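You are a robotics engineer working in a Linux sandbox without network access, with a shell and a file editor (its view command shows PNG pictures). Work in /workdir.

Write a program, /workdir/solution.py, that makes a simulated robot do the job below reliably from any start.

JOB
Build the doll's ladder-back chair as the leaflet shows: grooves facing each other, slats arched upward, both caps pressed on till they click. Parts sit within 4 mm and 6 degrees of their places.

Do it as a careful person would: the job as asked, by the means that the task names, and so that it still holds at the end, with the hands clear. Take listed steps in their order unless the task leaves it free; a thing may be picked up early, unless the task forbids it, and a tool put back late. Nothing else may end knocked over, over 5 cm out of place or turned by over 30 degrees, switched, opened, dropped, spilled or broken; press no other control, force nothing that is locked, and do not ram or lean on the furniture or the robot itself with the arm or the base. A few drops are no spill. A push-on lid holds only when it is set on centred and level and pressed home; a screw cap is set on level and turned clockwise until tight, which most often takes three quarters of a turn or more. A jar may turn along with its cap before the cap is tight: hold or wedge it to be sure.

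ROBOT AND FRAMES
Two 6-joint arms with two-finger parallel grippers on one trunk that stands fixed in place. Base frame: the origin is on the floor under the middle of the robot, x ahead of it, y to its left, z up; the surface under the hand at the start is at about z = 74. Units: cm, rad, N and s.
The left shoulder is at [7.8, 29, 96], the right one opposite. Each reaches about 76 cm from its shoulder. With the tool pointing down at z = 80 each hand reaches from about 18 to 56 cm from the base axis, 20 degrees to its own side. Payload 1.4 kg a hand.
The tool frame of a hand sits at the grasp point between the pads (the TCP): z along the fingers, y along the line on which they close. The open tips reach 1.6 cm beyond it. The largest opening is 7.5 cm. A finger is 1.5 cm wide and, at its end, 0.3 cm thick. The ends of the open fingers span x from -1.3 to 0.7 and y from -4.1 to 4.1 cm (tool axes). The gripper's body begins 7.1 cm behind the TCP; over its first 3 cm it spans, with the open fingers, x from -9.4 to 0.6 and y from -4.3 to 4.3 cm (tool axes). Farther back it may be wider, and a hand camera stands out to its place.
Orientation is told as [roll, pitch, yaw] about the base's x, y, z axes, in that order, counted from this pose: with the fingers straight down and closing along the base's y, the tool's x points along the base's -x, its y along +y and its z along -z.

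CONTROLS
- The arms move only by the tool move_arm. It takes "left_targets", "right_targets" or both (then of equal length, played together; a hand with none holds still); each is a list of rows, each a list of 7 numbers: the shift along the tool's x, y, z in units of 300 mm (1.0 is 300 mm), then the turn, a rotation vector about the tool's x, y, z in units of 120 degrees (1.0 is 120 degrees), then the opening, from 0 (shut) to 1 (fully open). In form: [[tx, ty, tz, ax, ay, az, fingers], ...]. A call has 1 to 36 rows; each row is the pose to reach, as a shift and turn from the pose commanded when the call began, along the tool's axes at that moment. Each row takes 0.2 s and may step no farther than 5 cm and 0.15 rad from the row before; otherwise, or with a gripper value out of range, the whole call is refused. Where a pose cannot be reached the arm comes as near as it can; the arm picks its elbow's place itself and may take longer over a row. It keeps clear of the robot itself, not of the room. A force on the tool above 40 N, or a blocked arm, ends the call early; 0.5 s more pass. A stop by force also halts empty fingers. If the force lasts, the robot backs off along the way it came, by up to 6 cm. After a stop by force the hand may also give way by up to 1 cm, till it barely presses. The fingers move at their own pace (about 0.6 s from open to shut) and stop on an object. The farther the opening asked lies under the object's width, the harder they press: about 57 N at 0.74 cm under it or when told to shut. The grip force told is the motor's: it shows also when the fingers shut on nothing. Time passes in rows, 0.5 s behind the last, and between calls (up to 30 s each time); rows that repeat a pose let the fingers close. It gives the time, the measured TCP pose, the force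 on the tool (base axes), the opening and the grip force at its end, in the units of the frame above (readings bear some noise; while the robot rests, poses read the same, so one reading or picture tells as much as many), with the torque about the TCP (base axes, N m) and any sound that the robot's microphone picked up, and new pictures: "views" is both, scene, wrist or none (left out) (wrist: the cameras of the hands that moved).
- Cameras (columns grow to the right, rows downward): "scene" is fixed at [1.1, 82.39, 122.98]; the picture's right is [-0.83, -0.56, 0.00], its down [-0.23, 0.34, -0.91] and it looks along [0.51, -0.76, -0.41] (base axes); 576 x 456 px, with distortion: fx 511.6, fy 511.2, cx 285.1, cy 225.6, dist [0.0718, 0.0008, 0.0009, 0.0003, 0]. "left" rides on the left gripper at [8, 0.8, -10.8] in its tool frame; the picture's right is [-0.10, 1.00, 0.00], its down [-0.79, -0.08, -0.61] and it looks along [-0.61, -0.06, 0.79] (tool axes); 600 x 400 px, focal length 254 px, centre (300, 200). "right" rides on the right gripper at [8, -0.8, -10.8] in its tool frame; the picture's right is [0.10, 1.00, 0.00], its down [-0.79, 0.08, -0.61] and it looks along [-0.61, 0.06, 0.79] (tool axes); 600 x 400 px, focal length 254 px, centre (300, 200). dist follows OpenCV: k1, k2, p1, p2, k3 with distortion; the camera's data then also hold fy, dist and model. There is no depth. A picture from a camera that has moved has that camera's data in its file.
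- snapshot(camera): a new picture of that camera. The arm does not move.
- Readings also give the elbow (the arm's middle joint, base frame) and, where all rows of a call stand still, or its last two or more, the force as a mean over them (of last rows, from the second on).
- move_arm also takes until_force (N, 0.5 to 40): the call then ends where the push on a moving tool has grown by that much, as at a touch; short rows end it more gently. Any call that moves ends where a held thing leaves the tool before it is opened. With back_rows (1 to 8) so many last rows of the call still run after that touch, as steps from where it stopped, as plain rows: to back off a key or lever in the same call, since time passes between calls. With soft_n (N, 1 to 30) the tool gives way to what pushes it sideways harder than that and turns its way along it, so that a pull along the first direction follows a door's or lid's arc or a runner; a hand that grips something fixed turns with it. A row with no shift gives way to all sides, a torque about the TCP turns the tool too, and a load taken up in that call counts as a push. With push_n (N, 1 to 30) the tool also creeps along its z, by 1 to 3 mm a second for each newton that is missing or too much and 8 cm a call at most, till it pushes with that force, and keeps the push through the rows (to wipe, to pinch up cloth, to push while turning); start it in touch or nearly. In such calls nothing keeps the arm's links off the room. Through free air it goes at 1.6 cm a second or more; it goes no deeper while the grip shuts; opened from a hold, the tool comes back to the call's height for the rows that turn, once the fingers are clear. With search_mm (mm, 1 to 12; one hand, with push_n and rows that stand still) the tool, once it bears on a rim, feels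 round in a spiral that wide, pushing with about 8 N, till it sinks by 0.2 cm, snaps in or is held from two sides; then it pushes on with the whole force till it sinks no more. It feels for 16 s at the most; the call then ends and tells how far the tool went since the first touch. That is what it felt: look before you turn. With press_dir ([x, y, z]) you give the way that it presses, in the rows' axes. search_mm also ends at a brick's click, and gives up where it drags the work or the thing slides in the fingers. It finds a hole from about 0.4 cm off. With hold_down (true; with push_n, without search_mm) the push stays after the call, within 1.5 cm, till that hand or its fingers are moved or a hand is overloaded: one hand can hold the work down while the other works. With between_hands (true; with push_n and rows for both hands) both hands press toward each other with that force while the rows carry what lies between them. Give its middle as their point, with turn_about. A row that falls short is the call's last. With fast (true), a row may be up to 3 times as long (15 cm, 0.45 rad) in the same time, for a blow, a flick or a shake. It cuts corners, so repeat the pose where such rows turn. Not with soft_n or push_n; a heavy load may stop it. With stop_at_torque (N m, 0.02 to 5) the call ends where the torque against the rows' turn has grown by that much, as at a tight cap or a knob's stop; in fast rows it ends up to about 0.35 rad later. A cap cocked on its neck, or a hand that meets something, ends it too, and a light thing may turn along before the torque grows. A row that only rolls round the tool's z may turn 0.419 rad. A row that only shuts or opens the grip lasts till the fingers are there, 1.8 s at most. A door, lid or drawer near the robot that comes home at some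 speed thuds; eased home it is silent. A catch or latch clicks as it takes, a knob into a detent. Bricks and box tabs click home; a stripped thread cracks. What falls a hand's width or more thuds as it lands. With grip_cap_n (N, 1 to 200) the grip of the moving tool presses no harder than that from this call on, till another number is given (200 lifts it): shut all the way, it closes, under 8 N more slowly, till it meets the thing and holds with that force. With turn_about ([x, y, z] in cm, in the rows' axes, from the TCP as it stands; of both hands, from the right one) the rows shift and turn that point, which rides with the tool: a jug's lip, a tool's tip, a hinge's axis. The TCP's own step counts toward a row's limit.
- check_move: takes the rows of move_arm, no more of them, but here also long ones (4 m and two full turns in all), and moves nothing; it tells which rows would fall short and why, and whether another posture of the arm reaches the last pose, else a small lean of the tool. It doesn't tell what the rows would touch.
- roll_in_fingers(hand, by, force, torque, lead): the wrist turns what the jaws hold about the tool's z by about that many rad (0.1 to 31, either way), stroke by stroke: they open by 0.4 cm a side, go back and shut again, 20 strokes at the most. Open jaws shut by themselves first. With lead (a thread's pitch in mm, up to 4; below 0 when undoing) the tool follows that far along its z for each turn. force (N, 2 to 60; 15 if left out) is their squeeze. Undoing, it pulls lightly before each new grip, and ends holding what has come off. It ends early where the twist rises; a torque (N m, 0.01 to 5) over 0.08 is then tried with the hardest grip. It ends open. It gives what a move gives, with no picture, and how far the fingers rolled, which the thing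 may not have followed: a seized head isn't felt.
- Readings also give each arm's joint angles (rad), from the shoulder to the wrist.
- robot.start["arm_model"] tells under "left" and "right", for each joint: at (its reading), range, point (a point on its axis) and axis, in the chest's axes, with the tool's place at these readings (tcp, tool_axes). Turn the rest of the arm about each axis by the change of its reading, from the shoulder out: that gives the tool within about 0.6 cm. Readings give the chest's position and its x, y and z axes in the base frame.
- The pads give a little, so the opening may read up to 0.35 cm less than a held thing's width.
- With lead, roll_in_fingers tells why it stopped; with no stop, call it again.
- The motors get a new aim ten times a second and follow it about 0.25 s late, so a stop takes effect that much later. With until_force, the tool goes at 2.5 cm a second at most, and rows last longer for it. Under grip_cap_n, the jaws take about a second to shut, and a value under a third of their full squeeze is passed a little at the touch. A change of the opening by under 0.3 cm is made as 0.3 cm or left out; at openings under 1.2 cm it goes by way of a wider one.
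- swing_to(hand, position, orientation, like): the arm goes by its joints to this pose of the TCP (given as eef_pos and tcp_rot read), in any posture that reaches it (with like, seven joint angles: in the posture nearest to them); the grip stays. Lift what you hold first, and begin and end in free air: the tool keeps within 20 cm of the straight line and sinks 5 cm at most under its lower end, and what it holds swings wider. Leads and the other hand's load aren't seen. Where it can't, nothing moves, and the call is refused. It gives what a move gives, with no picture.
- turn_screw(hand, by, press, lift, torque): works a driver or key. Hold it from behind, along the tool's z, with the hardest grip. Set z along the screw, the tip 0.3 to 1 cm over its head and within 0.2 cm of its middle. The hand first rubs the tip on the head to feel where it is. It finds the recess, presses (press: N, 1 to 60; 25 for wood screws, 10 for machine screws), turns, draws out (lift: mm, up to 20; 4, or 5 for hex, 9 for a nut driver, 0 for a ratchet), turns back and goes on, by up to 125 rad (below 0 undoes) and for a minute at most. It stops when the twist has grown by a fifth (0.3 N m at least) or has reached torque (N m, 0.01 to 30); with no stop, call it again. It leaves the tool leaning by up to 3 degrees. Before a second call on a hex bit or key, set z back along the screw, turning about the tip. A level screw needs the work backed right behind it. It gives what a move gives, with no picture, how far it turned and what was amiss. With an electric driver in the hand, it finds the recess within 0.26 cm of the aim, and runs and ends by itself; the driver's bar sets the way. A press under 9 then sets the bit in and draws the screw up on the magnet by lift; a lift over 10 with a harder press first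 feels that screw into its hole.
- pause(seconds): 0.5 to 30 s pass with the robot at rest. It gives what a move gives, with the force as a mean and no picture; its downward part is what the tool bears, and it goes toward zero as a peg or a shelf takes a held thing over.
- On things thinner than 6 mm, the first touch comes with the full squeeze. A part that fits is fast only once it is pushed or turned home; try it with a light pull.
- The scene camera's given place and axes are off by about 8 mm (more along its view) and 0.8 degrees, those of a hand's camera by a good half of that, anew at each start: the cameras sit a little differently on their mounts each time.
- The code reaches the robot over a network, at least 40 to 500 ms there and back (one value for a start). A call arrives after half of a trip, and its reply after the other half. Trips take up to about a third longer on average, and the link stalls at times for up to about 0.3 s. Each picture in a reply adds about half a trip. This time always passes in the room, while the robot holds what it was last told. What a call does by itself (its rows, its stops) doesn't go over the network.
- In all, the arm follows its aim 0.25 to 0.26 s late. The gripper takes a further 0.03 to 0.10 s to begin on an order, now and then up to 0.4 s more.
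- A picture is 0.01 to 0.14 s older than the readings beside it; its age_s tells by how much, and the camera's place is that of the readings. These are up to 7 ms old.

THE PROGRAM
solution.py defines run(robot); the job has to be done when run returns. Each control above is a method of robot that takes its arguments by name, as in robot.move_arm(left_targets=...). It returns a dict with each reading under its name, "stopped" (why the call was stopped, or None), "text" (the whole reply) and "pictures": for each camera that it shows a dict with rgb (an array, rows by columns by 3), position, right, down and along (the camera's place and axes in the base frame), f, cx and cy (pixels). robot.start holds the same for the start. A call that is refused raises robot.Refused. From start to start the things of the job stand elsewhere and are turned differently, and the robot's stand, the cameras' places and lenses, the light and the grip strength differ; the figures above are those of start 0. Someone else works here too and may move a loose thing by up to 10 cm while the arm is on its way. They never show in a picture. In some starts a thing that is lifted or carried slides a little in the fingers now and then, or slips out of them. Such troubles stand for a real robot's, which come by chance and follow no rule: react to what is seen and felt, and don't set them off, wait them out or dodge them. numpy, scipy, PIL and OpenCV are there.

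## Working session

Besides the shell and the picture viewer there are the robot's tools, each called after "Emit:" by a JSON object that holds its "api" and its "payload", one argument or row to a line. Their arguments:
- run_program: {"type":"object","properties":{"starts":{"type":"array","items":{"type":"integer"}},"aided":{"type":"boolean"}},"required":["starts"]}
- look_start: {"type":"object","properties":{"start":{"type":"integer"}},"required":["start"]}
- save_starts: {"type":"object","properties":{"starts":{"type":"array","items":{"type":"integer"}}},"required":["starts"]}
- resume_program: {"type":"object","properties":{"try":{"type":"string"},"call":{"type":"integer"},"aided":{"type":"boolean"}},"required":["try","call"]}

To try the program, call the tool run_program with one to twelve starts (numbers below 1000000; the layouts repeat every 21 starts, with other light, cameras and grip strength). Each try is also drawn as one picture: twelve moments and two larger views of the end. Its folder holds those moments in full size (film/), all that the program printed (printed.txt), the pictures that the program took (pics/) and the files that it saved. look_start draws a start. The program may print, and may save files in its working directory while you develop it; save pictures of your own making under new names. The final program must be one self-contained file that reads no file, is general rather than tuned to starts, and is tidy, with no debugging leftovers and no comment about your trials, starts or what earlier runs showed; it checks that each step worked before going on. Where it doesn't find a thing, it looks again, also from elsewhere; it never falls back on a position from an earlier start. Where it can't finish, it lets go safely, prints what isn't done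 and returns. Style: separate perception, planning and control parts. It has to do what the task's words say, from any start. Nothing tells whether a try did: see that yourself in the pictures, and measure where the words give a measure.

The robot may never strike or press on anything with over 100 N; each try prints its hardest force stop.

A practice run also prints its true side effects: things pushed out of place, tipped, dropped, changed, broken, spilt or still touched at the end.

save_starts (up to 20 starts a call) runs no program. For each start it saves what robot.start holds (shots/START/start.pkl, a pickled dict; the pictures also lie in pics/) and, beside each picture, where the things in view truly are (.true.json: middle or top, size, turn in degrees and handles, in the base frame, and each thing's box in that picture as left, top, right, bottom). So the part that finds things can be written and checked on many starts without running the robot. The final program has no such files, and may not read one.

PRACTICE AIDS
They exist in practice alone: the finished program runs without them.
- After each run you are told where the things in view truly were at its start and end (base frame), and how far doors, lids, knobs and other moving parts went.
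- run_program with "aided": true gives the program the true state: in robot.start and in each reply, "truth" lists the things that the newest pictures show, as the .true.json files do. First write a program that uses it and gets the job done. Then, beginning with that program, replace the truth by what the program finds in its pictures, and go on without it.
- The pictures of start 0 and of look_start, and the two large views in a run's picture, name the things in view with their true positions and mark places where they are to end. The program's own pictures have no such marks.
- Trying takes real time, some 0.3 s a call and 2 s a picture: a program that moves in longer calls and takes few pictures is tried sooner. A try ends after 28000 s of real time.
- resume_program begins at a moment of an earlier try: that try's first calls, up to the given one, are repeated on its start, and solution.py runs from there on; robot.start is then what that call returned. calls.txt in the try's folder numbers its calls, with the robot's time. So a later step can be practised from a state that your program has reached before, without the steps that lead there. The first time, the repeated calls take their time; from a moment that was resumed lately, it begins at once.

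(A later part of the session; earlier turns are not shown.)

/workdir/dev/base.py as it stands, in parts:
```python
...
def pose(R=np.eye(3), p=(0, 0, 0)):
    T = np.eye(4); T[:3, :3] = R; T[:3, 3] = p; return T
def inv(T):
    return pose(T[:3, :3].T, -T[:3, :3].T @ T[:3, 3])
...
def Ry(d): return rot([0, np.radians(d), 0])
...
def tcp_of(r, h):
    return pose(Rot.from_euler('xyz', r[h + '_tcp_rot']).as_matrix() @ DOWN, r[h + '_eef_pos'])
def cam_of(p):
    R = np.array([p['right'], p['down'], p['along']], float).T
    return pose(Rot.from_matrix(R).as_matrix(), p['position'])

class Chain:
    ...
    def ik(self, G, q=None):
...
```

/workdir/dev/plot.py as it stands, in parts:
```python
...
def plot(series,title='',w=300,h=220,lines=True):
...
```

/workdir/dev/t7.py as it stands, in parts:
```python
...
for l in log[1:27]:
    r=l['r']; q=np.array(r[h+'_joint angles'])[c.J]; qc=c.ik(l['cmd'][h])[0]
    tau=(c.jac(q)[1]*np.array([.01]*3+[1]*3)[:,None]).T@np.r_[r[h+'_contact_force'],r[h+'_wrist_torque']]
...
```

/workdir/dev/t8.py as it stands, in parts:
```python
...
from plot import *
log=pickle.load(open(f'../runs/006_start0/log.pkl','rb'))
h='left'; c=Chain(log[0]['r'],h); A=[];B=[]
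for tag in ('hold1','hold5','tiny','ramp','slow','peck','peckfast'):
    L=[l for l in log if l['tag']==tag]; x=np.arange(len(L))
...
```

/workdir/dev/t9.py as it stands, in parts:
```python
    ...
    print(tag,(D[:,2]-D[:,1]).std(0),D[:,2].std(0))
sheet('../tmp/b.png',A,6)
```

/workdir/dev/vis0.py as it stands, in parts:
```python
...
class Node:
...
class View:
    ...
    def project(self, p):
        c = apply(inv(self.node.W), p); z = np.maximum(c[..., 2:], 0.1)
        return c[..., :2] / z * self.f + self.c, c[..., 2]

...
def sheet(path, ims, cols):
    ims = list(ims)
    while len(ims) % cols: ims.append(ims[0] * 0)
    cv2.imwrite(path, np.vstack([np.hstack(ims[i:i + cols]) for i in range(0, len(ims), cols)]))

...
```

View /workdir/tmp/a.png

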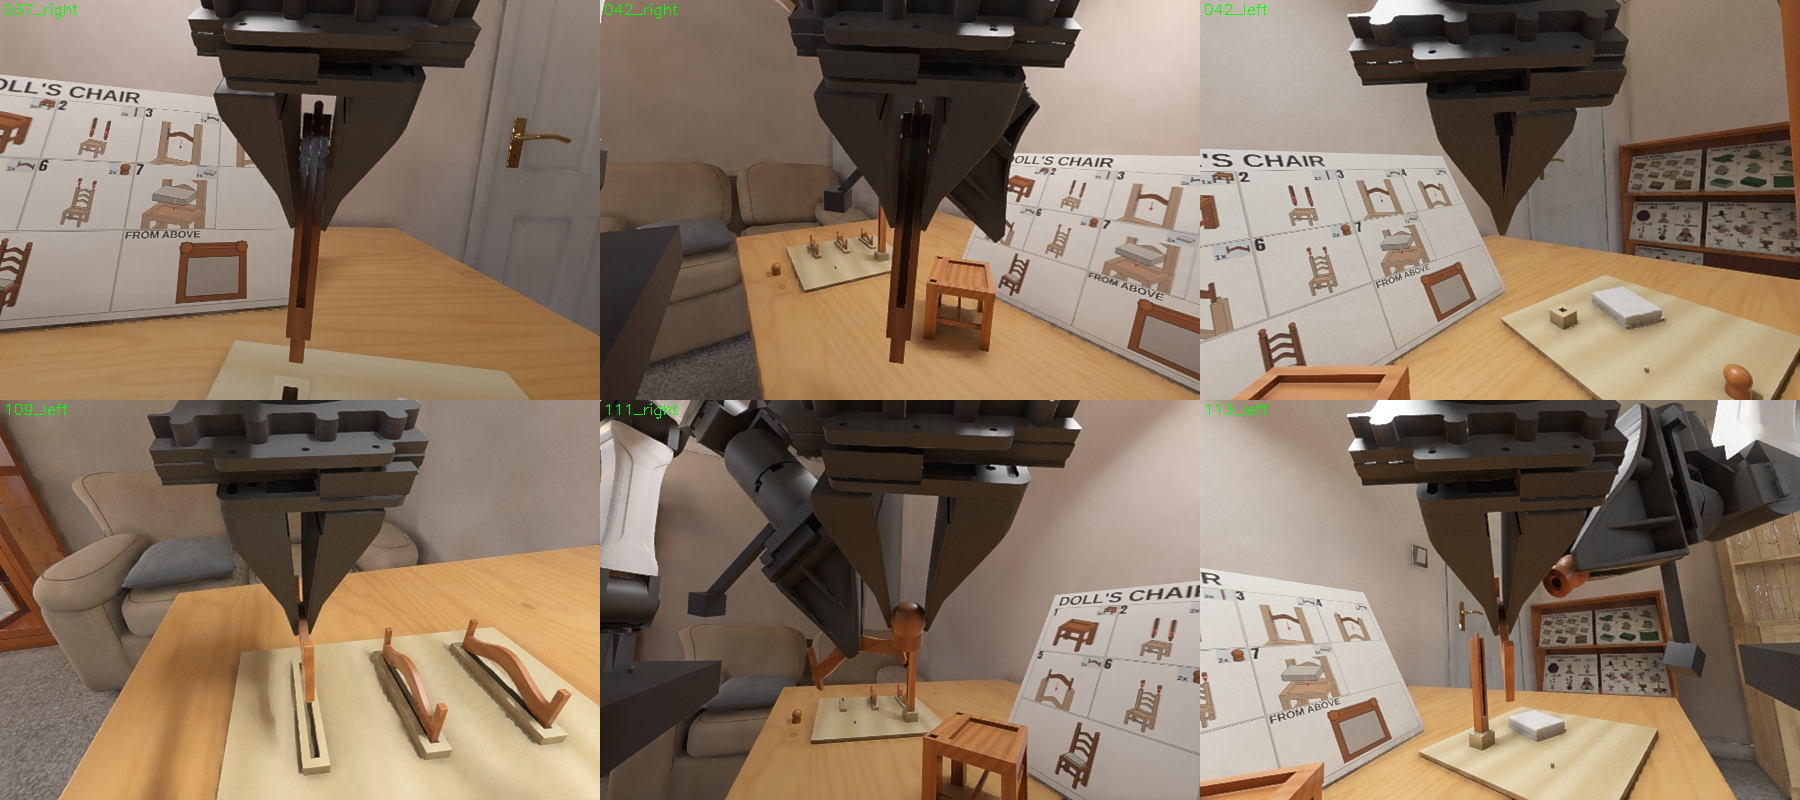

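```bash
cd /workdir/dev && cat plot.py && cat > t11.py <<'E'
from vis0 import *
from plot import *
log=pickle.load(open('../runs/006_start0/log.pkl','rb'))
h='left'; c=Chain(log[0]['r'],h)
L=[l for l in log if l['tag'] in ('a','hold1','hold5','tiny','ramp','slow','peck','peckfast')]
Q=np.array([np.array(l['r'][h+'_joint angles'])[c.J] for l in L]); 
Qr=np.array([c.ik(tcp_of(l['r'],h),q)[0] for l,q in zip(L,Q)])
Qc=np.array([c.ik(l['cmd'][h],q)[0] for l,q in zip(L,Q)])
x=np.arange(len(L)); A=[]
for j in range(6): A.append(plot([(x,1e3*(Qc[:,j]-Qc[0,j])),(x,1e3*(Q[:,j]-Qc[0,j])),(x,1e3*(Qr[:,j]-Qc[0,j]))],'j%d'%(j+1)))
O=inv(L[0]['cmd'][h]@pose(Ry(-30)))
D=np.array([[(O@T)[:3,3]*10 for T in (l['cmd'][h],tcp_of(l['r'],h))] for l in L])
for j in range(3): A.append(plot([(x,D[:,0,j]),(x,D[:,1,j])],'xyz'[j]))
sheet('../tmp/b.png',[cv2.resize(a,None,fx=1.7,fy=1.3) for a in A],3)
print([ (t,[l['tag'] for l in L].index(t)) for t in ('hold1','hold5','tiny','ramp','slow','peck','peckfast')])
E
python t11.py
```

```text
import numpy as np, cv2
COL=[(200,0,0),(0,0,220),(0,150,0),(0,140,220),(160,0,160),(0,0,0)]
def plot(series,title='',w=300,h=220,lines=True):
    im=np.full((h,w,3),255,np.uint8)
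    X=np.concatenate([s[0] for s in series]);Y=np.concatenate([s[1] for s in series])
    x0,x1,y0,y1=X.min(),X.max()+1e-9,Y.min(),Y.max()+1e-9
    f=lambda x,y:np.c_[10+(np.asarray(x)-x0)/(x1-x0)*(w-20),h-18-(np.asarray(y)-y0)/(y1-y0)*(h-36)].astype(np.int32)
    if y0<0<y1: cv2.polylines(im,[f([x0,x1],[0,0])],False,(200,200,200))
    for k,(x,y) in enumerate(series):
        p=f(x,y)
        if lines: cv2.polylines(im,[p],False,COL[k%6],1,cv2.LINE_AA)
        for a in p: cv2.circle(im,tuple(map(int,a)),1,COL[k%6],-1)
    cv2.putText(im,f'{title} y {y0:.3g}..{y1:.3g}',(4,12),0,.42,(0,0,0)); cv2.putText(im,f'x {x0:.3g}..{x1:.3g}',(4,h-4),0,.42,(0,0,0))
    im[0]=0;im[:,0]=0
    return im
[('hold1', 1), ('hold5', 9), ('tiny', 17), ('ramp', 29), ('slow', 49), ('peck', 61), ('peckfast', 73)]
```

View /workdir/tmp/b.png

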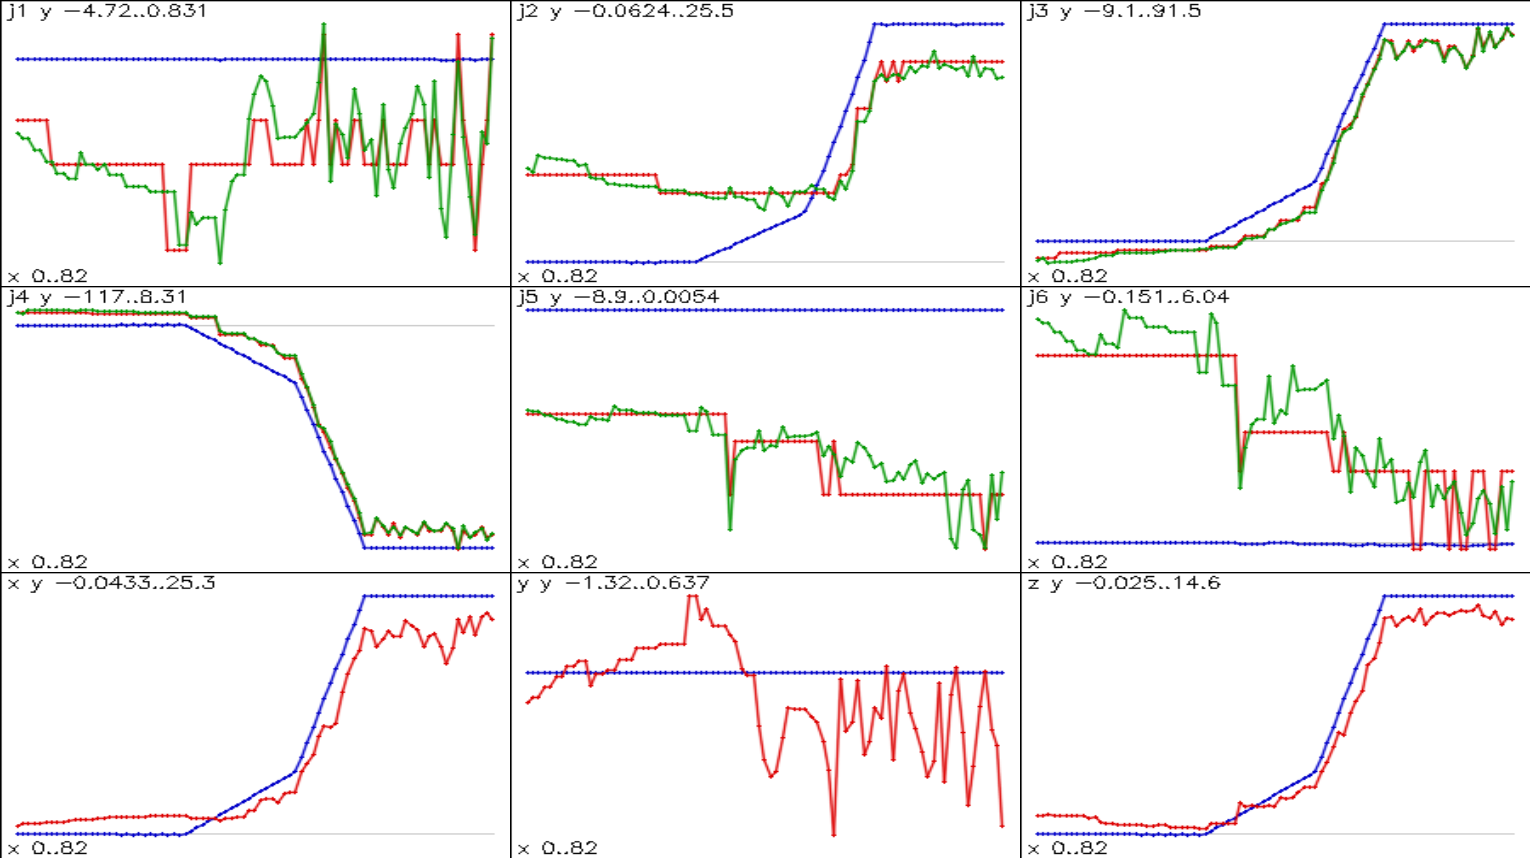

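```bash
cd /workdir/dev && python t9.py
```

```text
side [0.16 1.16 0.11 0.06 0.02 0.09] [0.57 3.39 0.25 0.24 0.1  0.05]
peck [0.32 0.29 0.15 0.01 0.03 0.03] [0.62 0.59 0.24 0.06 0.08 0.03]
```

View /workdir/tmp/b.png

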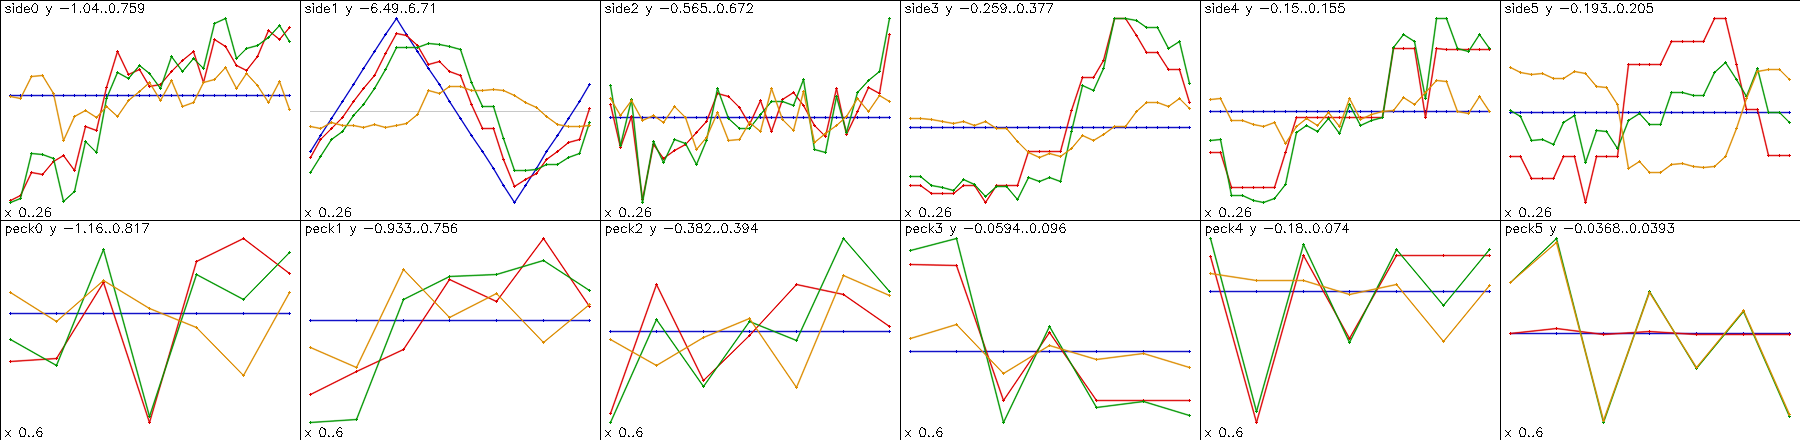

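```bash
mkdir -p /workdir/src && cd /workdir/src && cat > p0_geometry.py <<'E'
"""Builds the doll's ladder-back chair with two arms.

The parts of this file, in order: geometry, models, perception, planning,
control and the job itself. Lengths are in cm, forces in N, joint angles in
rad and all other angles in degrees. A pose is a 4 x 4 matrix.
"""
import itertools
from functools import cached_property

import cv2
import numpy as np
from scipy.spatial import ConvexHull
from scipy.spatial.transform import Rotation

SIDES = ('left', 'right')
TABLE_Z = 74.0


class Trouble(Exception):
    """A step did not work out; the message says how."""


# =============================================================================
# Geometry
# =============================================================================

FINGERS_DOWN = np.diag([-1.0, 1.0, -1.0, 1.0])
X, Y, Z = np.eye(3)


def pose(rotation, position):
    T = np.eye(4)
    T[:3, :3], T[:3, 3] = rotation, position
    return T


def shift(x=0.0, y=0.0, z=0.0):
    return pose(np.eye(3), (x, y, z))


def from_twist(twist):
    """The pose of a shift and a rotation vector (rad), given as six numbers."""
    return pose(cv2.Rodrigues(np.array(twist[3:], float))[0], twist[:3])


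def to_twist(T):
    return np.r_[T[:3, 3], Rotation.from_matrix(T[:3, :3]).as_rotvec()]


def turn(axis, degrees):
    return pose(cv2.Rodrigues(unit(axis) * np.radians(degrees))[0], 0.0)


def about(point, T):
    """The motion T, carried out about a point instead of the origin."""
    return shift(*point) @ T @ shift(*-np.asarray(point))


def inverse(T):
    return pose(T[:3, :3].T, -T[:3, :3].T @ T[:3, 3])


def apply(T, points):
    return np.asarray(points) @ T[:3, :3].T + T[:3, 3]


def unit(vector):
    return np.asarray(vector, float) / np.linalg.norm(vector)


def heading(vector):
    return np.degrees(np.arctan2(vector[1], vector[0]))


def wrap(degrees):
    return (degrees + 180.0) % 360.0 - 180.0


def tilt(T):
    return np.degrees(np.arccos(np.clip(T[2, 2], -1.0, 1.0)))


def gap(A, B):
    """Distance and angle between two poses."""
    twist = to_twist(inverse(A) @ B)
    return np.linalg.norm(twist[:3]), np.degrees(np.linalg.norm(twist[3:]))


def tool_pose(position, yaw, pitch):
    """Fingers down, then swung up by `pitch` toward the heading `yaw`."""
    return shift(*position) @ turn(Z, yaw) @ turn(Y, -pitch) @ FINGERS_DOWN


def corners(xs, ys, zs):
    return np.array(list(itertools.product(xs, ys, zs)), float)


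def circle(radius, z, count):
    angles = np.arange(count) * 2 * np.pi / count
    return np.c_[radius * np.cos(angles), radius * np.sin(angles), np.full(count, z)]
E
cat > p3a_kin.py <<'E'


# =============================================================================
# Planning
# =============================================================================

class Kinematics:
    """One arm: a swivel, three parallel hinges, a wrist hinge and a roll."""

    AXES = (Z, Y, Y, Y, X, Z)
    STIFFNESS = 100 * np.array([80.0, 80.0, 80.0, 10.0, 10.0, 10.0])    # N cm per rad

    def __init__(self, start, side):
        model, joints = start['arm_model'][side], [0, 1, 3, 4, 5, 6]
        chest = pose(np.array(start['chest axes']).T, start['chest position'])
        points = apply(chest, np.array(model['point'])[joints])
        axes = np.array(model['axis'])[joints] @ chest[:3, :3].T
        tool = chest @ from_twist(to_twist(pose(np.array(model['tool_axes']).T, model['tcp'])))
        wrist = points[5] + axes[5] * (axes[5] @ (points[4] - points[5]))
        self.base = np.r_[points[0, :2], points[1, 2]]
        chain = np.array([self.base, points[1], points[2], points[3], wrist])
        self.lengths = np.linalg.norm(np.diff(chain, axis=0), axis=1)
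        out, upper, fore, drop = self.lengths
        self.links = [shift(*self.base), shift(x=out), shift(z=upper), shift(z=fore), shift(z=-drop), shift()]
        self.tool = FINGERS_DOWN @ shift(*-apply(inverse(tool), wrist))
        q = self.joints(tool)
        signs = np.sign([F[:3, :3] @ own @ given for F, own, given in zip(self.frames(q), self.AXES, axes)])
        spans = np.array(model['range'])[joints] - np.array(model['at'])[joints, None]
        self.low, self.high = np.sort(q[:, None] + signs[:, None] * spans).T

    def frames(self, q):
        steps = (link @ from_twist(np.r_[0, 0, 0, axis * angle]) for link, axis, angle in zip(self.links, self.AXES, q))
        return list(itertools.accumulate(steps, np.matmul))

    def tcp(self, q):
        return self.frames(q)[-1] @ self.tool

    def joints(self, tcp):
        """Joint angles for a pose; the arm is straight where it is too far off."""
        out, upper, fore, drop = self.lengths
        wrist = shift(*-self.base) @ tcp @ inverse(self.tool)
        swivel = heading(wrist[:3, 3])
        W = turn(Z, -swivel) @ wrist
        pitch = np.arctan2(W[0, 2], W[2, 2])
        hinge, roll = -np.arcsin(np.clip(W[1, 2], -1, 1)), np.arctan2(W[1, 0], W[1, 1])
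        x, z = W[0, 3] + drop * np.sin(pitch) - out, W[2, 3] + drop * np.cos(pitch)
        elbow = np.arccos(np.clip((x * x + z * z - upper ** 2 - fore ** 2) / (2 * upper * fore), -1, 1))
        shoulder = np.arctan2(x, z) - np.arctan2(fore * np.sin(elbow), upper + fore * np.cos(elbow))
        return np.array([np.radians(swivel), shoulder, elbow, pitch - shoulder - elbow, hinge, roll])

    def slack(self, tcp):
        """How far (rad) the pose lies inside the joints' ranges."""
        q = self.joints(tcp)
        return min((q - self.low).min(), (self.high - q).min(), q[2] - 0.35, 1.25 - abs(q[4]))

    def give(self, q, force, point):
        """How far the joints' aims must lead for the hand to push with a force at a point."""
        torques = [np.cross(point - F[:3, 3], force) @ F[:3, :3] @ axis for F, axis in zip(self.frames(q), self.AXES)]
        return np.array(torques) / self.STIFFNESS

    def outward(self, point):
        """The heading from the shoulder to a point."""
        return heading(np.asarray(point)[:2] - self.base[:2])
E
cat > ../dev/k1.py <<'E'
import pickle
for f in ('p0_geometry','p3a_kin'): exec(open(f'/workdir/src/{f}.py').read())
np.set_printoptions(precision=2,suppress=True,linewidth=200)
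log=pickle.load(open('/workdir/runs/005_start0/log.pkl','rb'))
K={h:Kinematics(log[0]['r'],h) for h in SIDES}
def rd(r,h): return pose(Rotation.from_euler('xyz',r[h+'_tcp_rot']).as_matrix(),r[h+'_eef_pos'])@FINGERS_DOWN
for h in SIDES:
    k=K[h]; print(k.lengths,k.low,k.high,k.tool[:3,3])
    Q=np.array([k.joints(rd(l['r'],h)) for l in log]); R=np.array([l['r'][h+'_joint angles'] for l in log])[:,[0,1,3,4,5,6]]
    print(1e3*np.minimum((Q-R).std(0),(Q+R).std(0)), max(gap(k.tcp(q),rd(l['r'],h))[0] for q,l in zip(Q,log)))
k=K['left']
for z in (95,):
  for r in (36,40,44,48,52):
    print('r',r,'z',z)
    for rel in (0,20,35,50,65,80,95):
        print('  rel',rel,np.array([k.slack(tool_pose((6+r,30,z),rel,p)) for p in (0,10,20,30,40,50,60,70,80,90)]))
E
python ../dev/k1.py
```

```text
[ 2.   26.4  25.23  7.4 ] [-3.02 -1.54 -0.21 -4.44 -1.54 -2.06] [ 2.58  2.06  2.81 -1.37  1.54  2.06] [ -4.4    0.01 -16.64]
[0.82 0.88 1.04 1.39 0.86 1.  ] 2.95110562224397e-14
[ 2.   26.41 25.22  7.4 ] [-2.58 -1.54 -0.21 -4.44 -1.54 -2.06] [ 3.02  2.06  2.81 -1.37  1.54  2.06] [ -4.4   -0.   -16.63]
[0.71 0.85 0.76 1.19 1.16 0.64] 2.5618982671915014e-14
r 36 z 95
  rel 0 [0.2  0.43 0.67 0.9  0.9  0.71 0.53 0.35 0.2  0.08]
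  rel 20 [0.2  0.42 0.64 0.86 0.94 0.76 0.58 0.41 0.26 0.15]
  rel 35 [0.21 0.4  0.59 0.78 0.8  0.66 0.52 0.4  0.29 0.18]
  rel 50 [ 0.23  0.38  0.52  0.65  0.66  0.49  0.31  0.15 -0.   -0.09]
  rel 65 [ 0.25  0.34  0.42  0.49  0.56  0.39  0.21  0.03 -0.15 -1.08]
  rel 80 [ 0.26  0.3   0.31  0.32  0.3   0.25  0.15 -0.09 -0.5  -1.08]
  rel 95 [ 0.28  0.25  0.2   0.14  0.04 -0.08 -0.25 -0.47 -0.76 -1.08]
r 40 z 95
  rel 0 [0.08 0.36 0.63 0.88 1.05 0.85 0.66 0.48 0.34 0.17]
  rel 20 [0.09 0.35 0.6  0.84 0.98 0.9  0.71 0.54 0.4  0.18]
  rel 35 [0.11 0.33 0.55 0.76 0.8  0.68 0.55 0.43 0.34 0.22]
  rel 50 [ 0.13  0.3   0.47  0.62  0.67  0.5   0.34  0.18  0.04 -0.03]
  rel 65 [ 0.16  0.27  0.36  0.45  0.54  0.4   0.22  0.04 -0.14 -0.31]
  rel 80 [ 0.18  0.22  0.25  0.26  0.25  0.21  0.13 -0.05 -0.41 -1.08]
  rel 95 [ 0.21  0.18  0.13  0.06 -0.03 -0.17 -0.35 -0.59 -0.89 -1.19]
r 44 z 95
  rel 0 [-0.35  0.24  0.56  0.84  1.13  1.    0.8   0.63  0.49  0.21]
  rel 20 [-0.3   0.23  0.53  0.8   0.99  0.91  0.84  0.69  0.55  0.24]
  rel 35 [-0.13  0.22  0.47  0.71  0.81  0.69  0.57  0.46  0.38  0.28]
  rel 50 [-0.06  0.19  0.38  0.57  0.67  0.51  0.35  0.2   0.08  0.01]
  rel 65 [ 0.    0.15  0.27  0.38  0.48  0.4   0.22  0.04 -0.13 -0.27]
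  rel 80 [ 0.05  0.11  0.14  0.17  0.17  0.14  0.07 -0.1  -0.48 -1.16]
  rel 95 [ 0.1   0.06  0.01 -0.07 -0.18 -0.34 -0.62 -0.87 -1.13 -1.43]
r 48 z 95
  rel 0 [-0.35 -0.35  0.42  0.77  1.05  1.18  0.97  0.79  0.65  0.28]
  rel 20 [-0.35 -0.35  0.39  0.73  0.99  0.92  0.85  0.79  0.71  0.3 ]
  rel 35 [-0.35 -0.35  0.34  0.63  0.82  0.7   0.58  0.48  0.41  0.35]
  rel 50 [-0.35 -0.35  0.24  0.47  0.68  0.52  0.37  0.22  0.11  0.05]
  rel 65 [-0.35 -0.35  0.11  0.26  0.39  0.41  0.23  0.05 -0.12 -0.24]
  rel 80 [-0.35 -0.35 -0.08 -0.02  0.01  0.   -0.06 -0.23 -0.74 -1.43]
  rel 95 [-0.15 -0.35 -0.35 -0.35 -0.41 -0.5  -0.63 -0.83 -1.1  -1.42]
r 52 z 95
  rel 0 [-0.35 -0.35 -0.17  0.48  0.82  1.09  1.15  0.96  0.71  0.35]
  rel 20 [-0.35 -0.35 -0.35  0.43  0.77  0.93  0.86  0.81  0.76  0.38]
  rel 35 [-0.35 -0.35 -0.35  0.32  0.65  0.71  0.6   0.5   0.43  0.4 ]
  rel 50 [-0.35 -0.35 -0.35  0.11  0.45  0.53  0.38  0.24  0.13  0.08]
  rel 65 [-0.35 -0.35 -0.35 -0.35  0.07  0.3   0.24  0.06 -0.1  -0.21]
  rel 80 [-0.35 -0.35 -0.35 -0.35 -0.35 -0.35 -0.35 -0.36 -0.64 -1.42]
  rel 95 [-0.35 -0.35 -0.35 -0.35 -0.37 -0.46 -0.59 -0.78 -1.07 -1.42]
```

```bash
cd /workdir/dev && cat > t12.py <<'E'
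from vis0 import *
ims=[]
for run in ('003_start0','006_start0','005_start0'):
    log=pickle.load(open(f'../runs/{run}/log.pkl','rb'))
    tr=log[0]['r']['truth']
    for l in log:
        for h,p in l['r'].get('pictures',{}).items():
            if h=='scene': continue
            v=View(p,Node('c',cam_of(p)))
            for t in tr:
                if t['name'] not in('post cap','seat pad'): continue
                uv,z=v.project(np.array(t['centre'],float))
                if z>3 and 60<uv[0]<540 and 30<uv[1]<300:
                    s=int((3.0 if t['name']=='post cap' else 6.5)*254/z)
                    c=cv2.getRectSubPix(p['rgb'],(2*s,2*s),tuple(map(float,uv)))[::-1,::-1,::-1]
                    ims.append((t['name'],z,cv2.resize(np.ascontiguousarray(c),(400,400),interpolation=cv2.INTER_CUBIC)))
ims.sort(key=lambda a:a[1])
sheet('../tmp/a.png',[i[2] for i in ims if i[0]=='post cap'][:4]+[i[2] for i in ims if i[0]=='seat pad'][:4],4)
E
python t12.py
```

```text
(no output)
```

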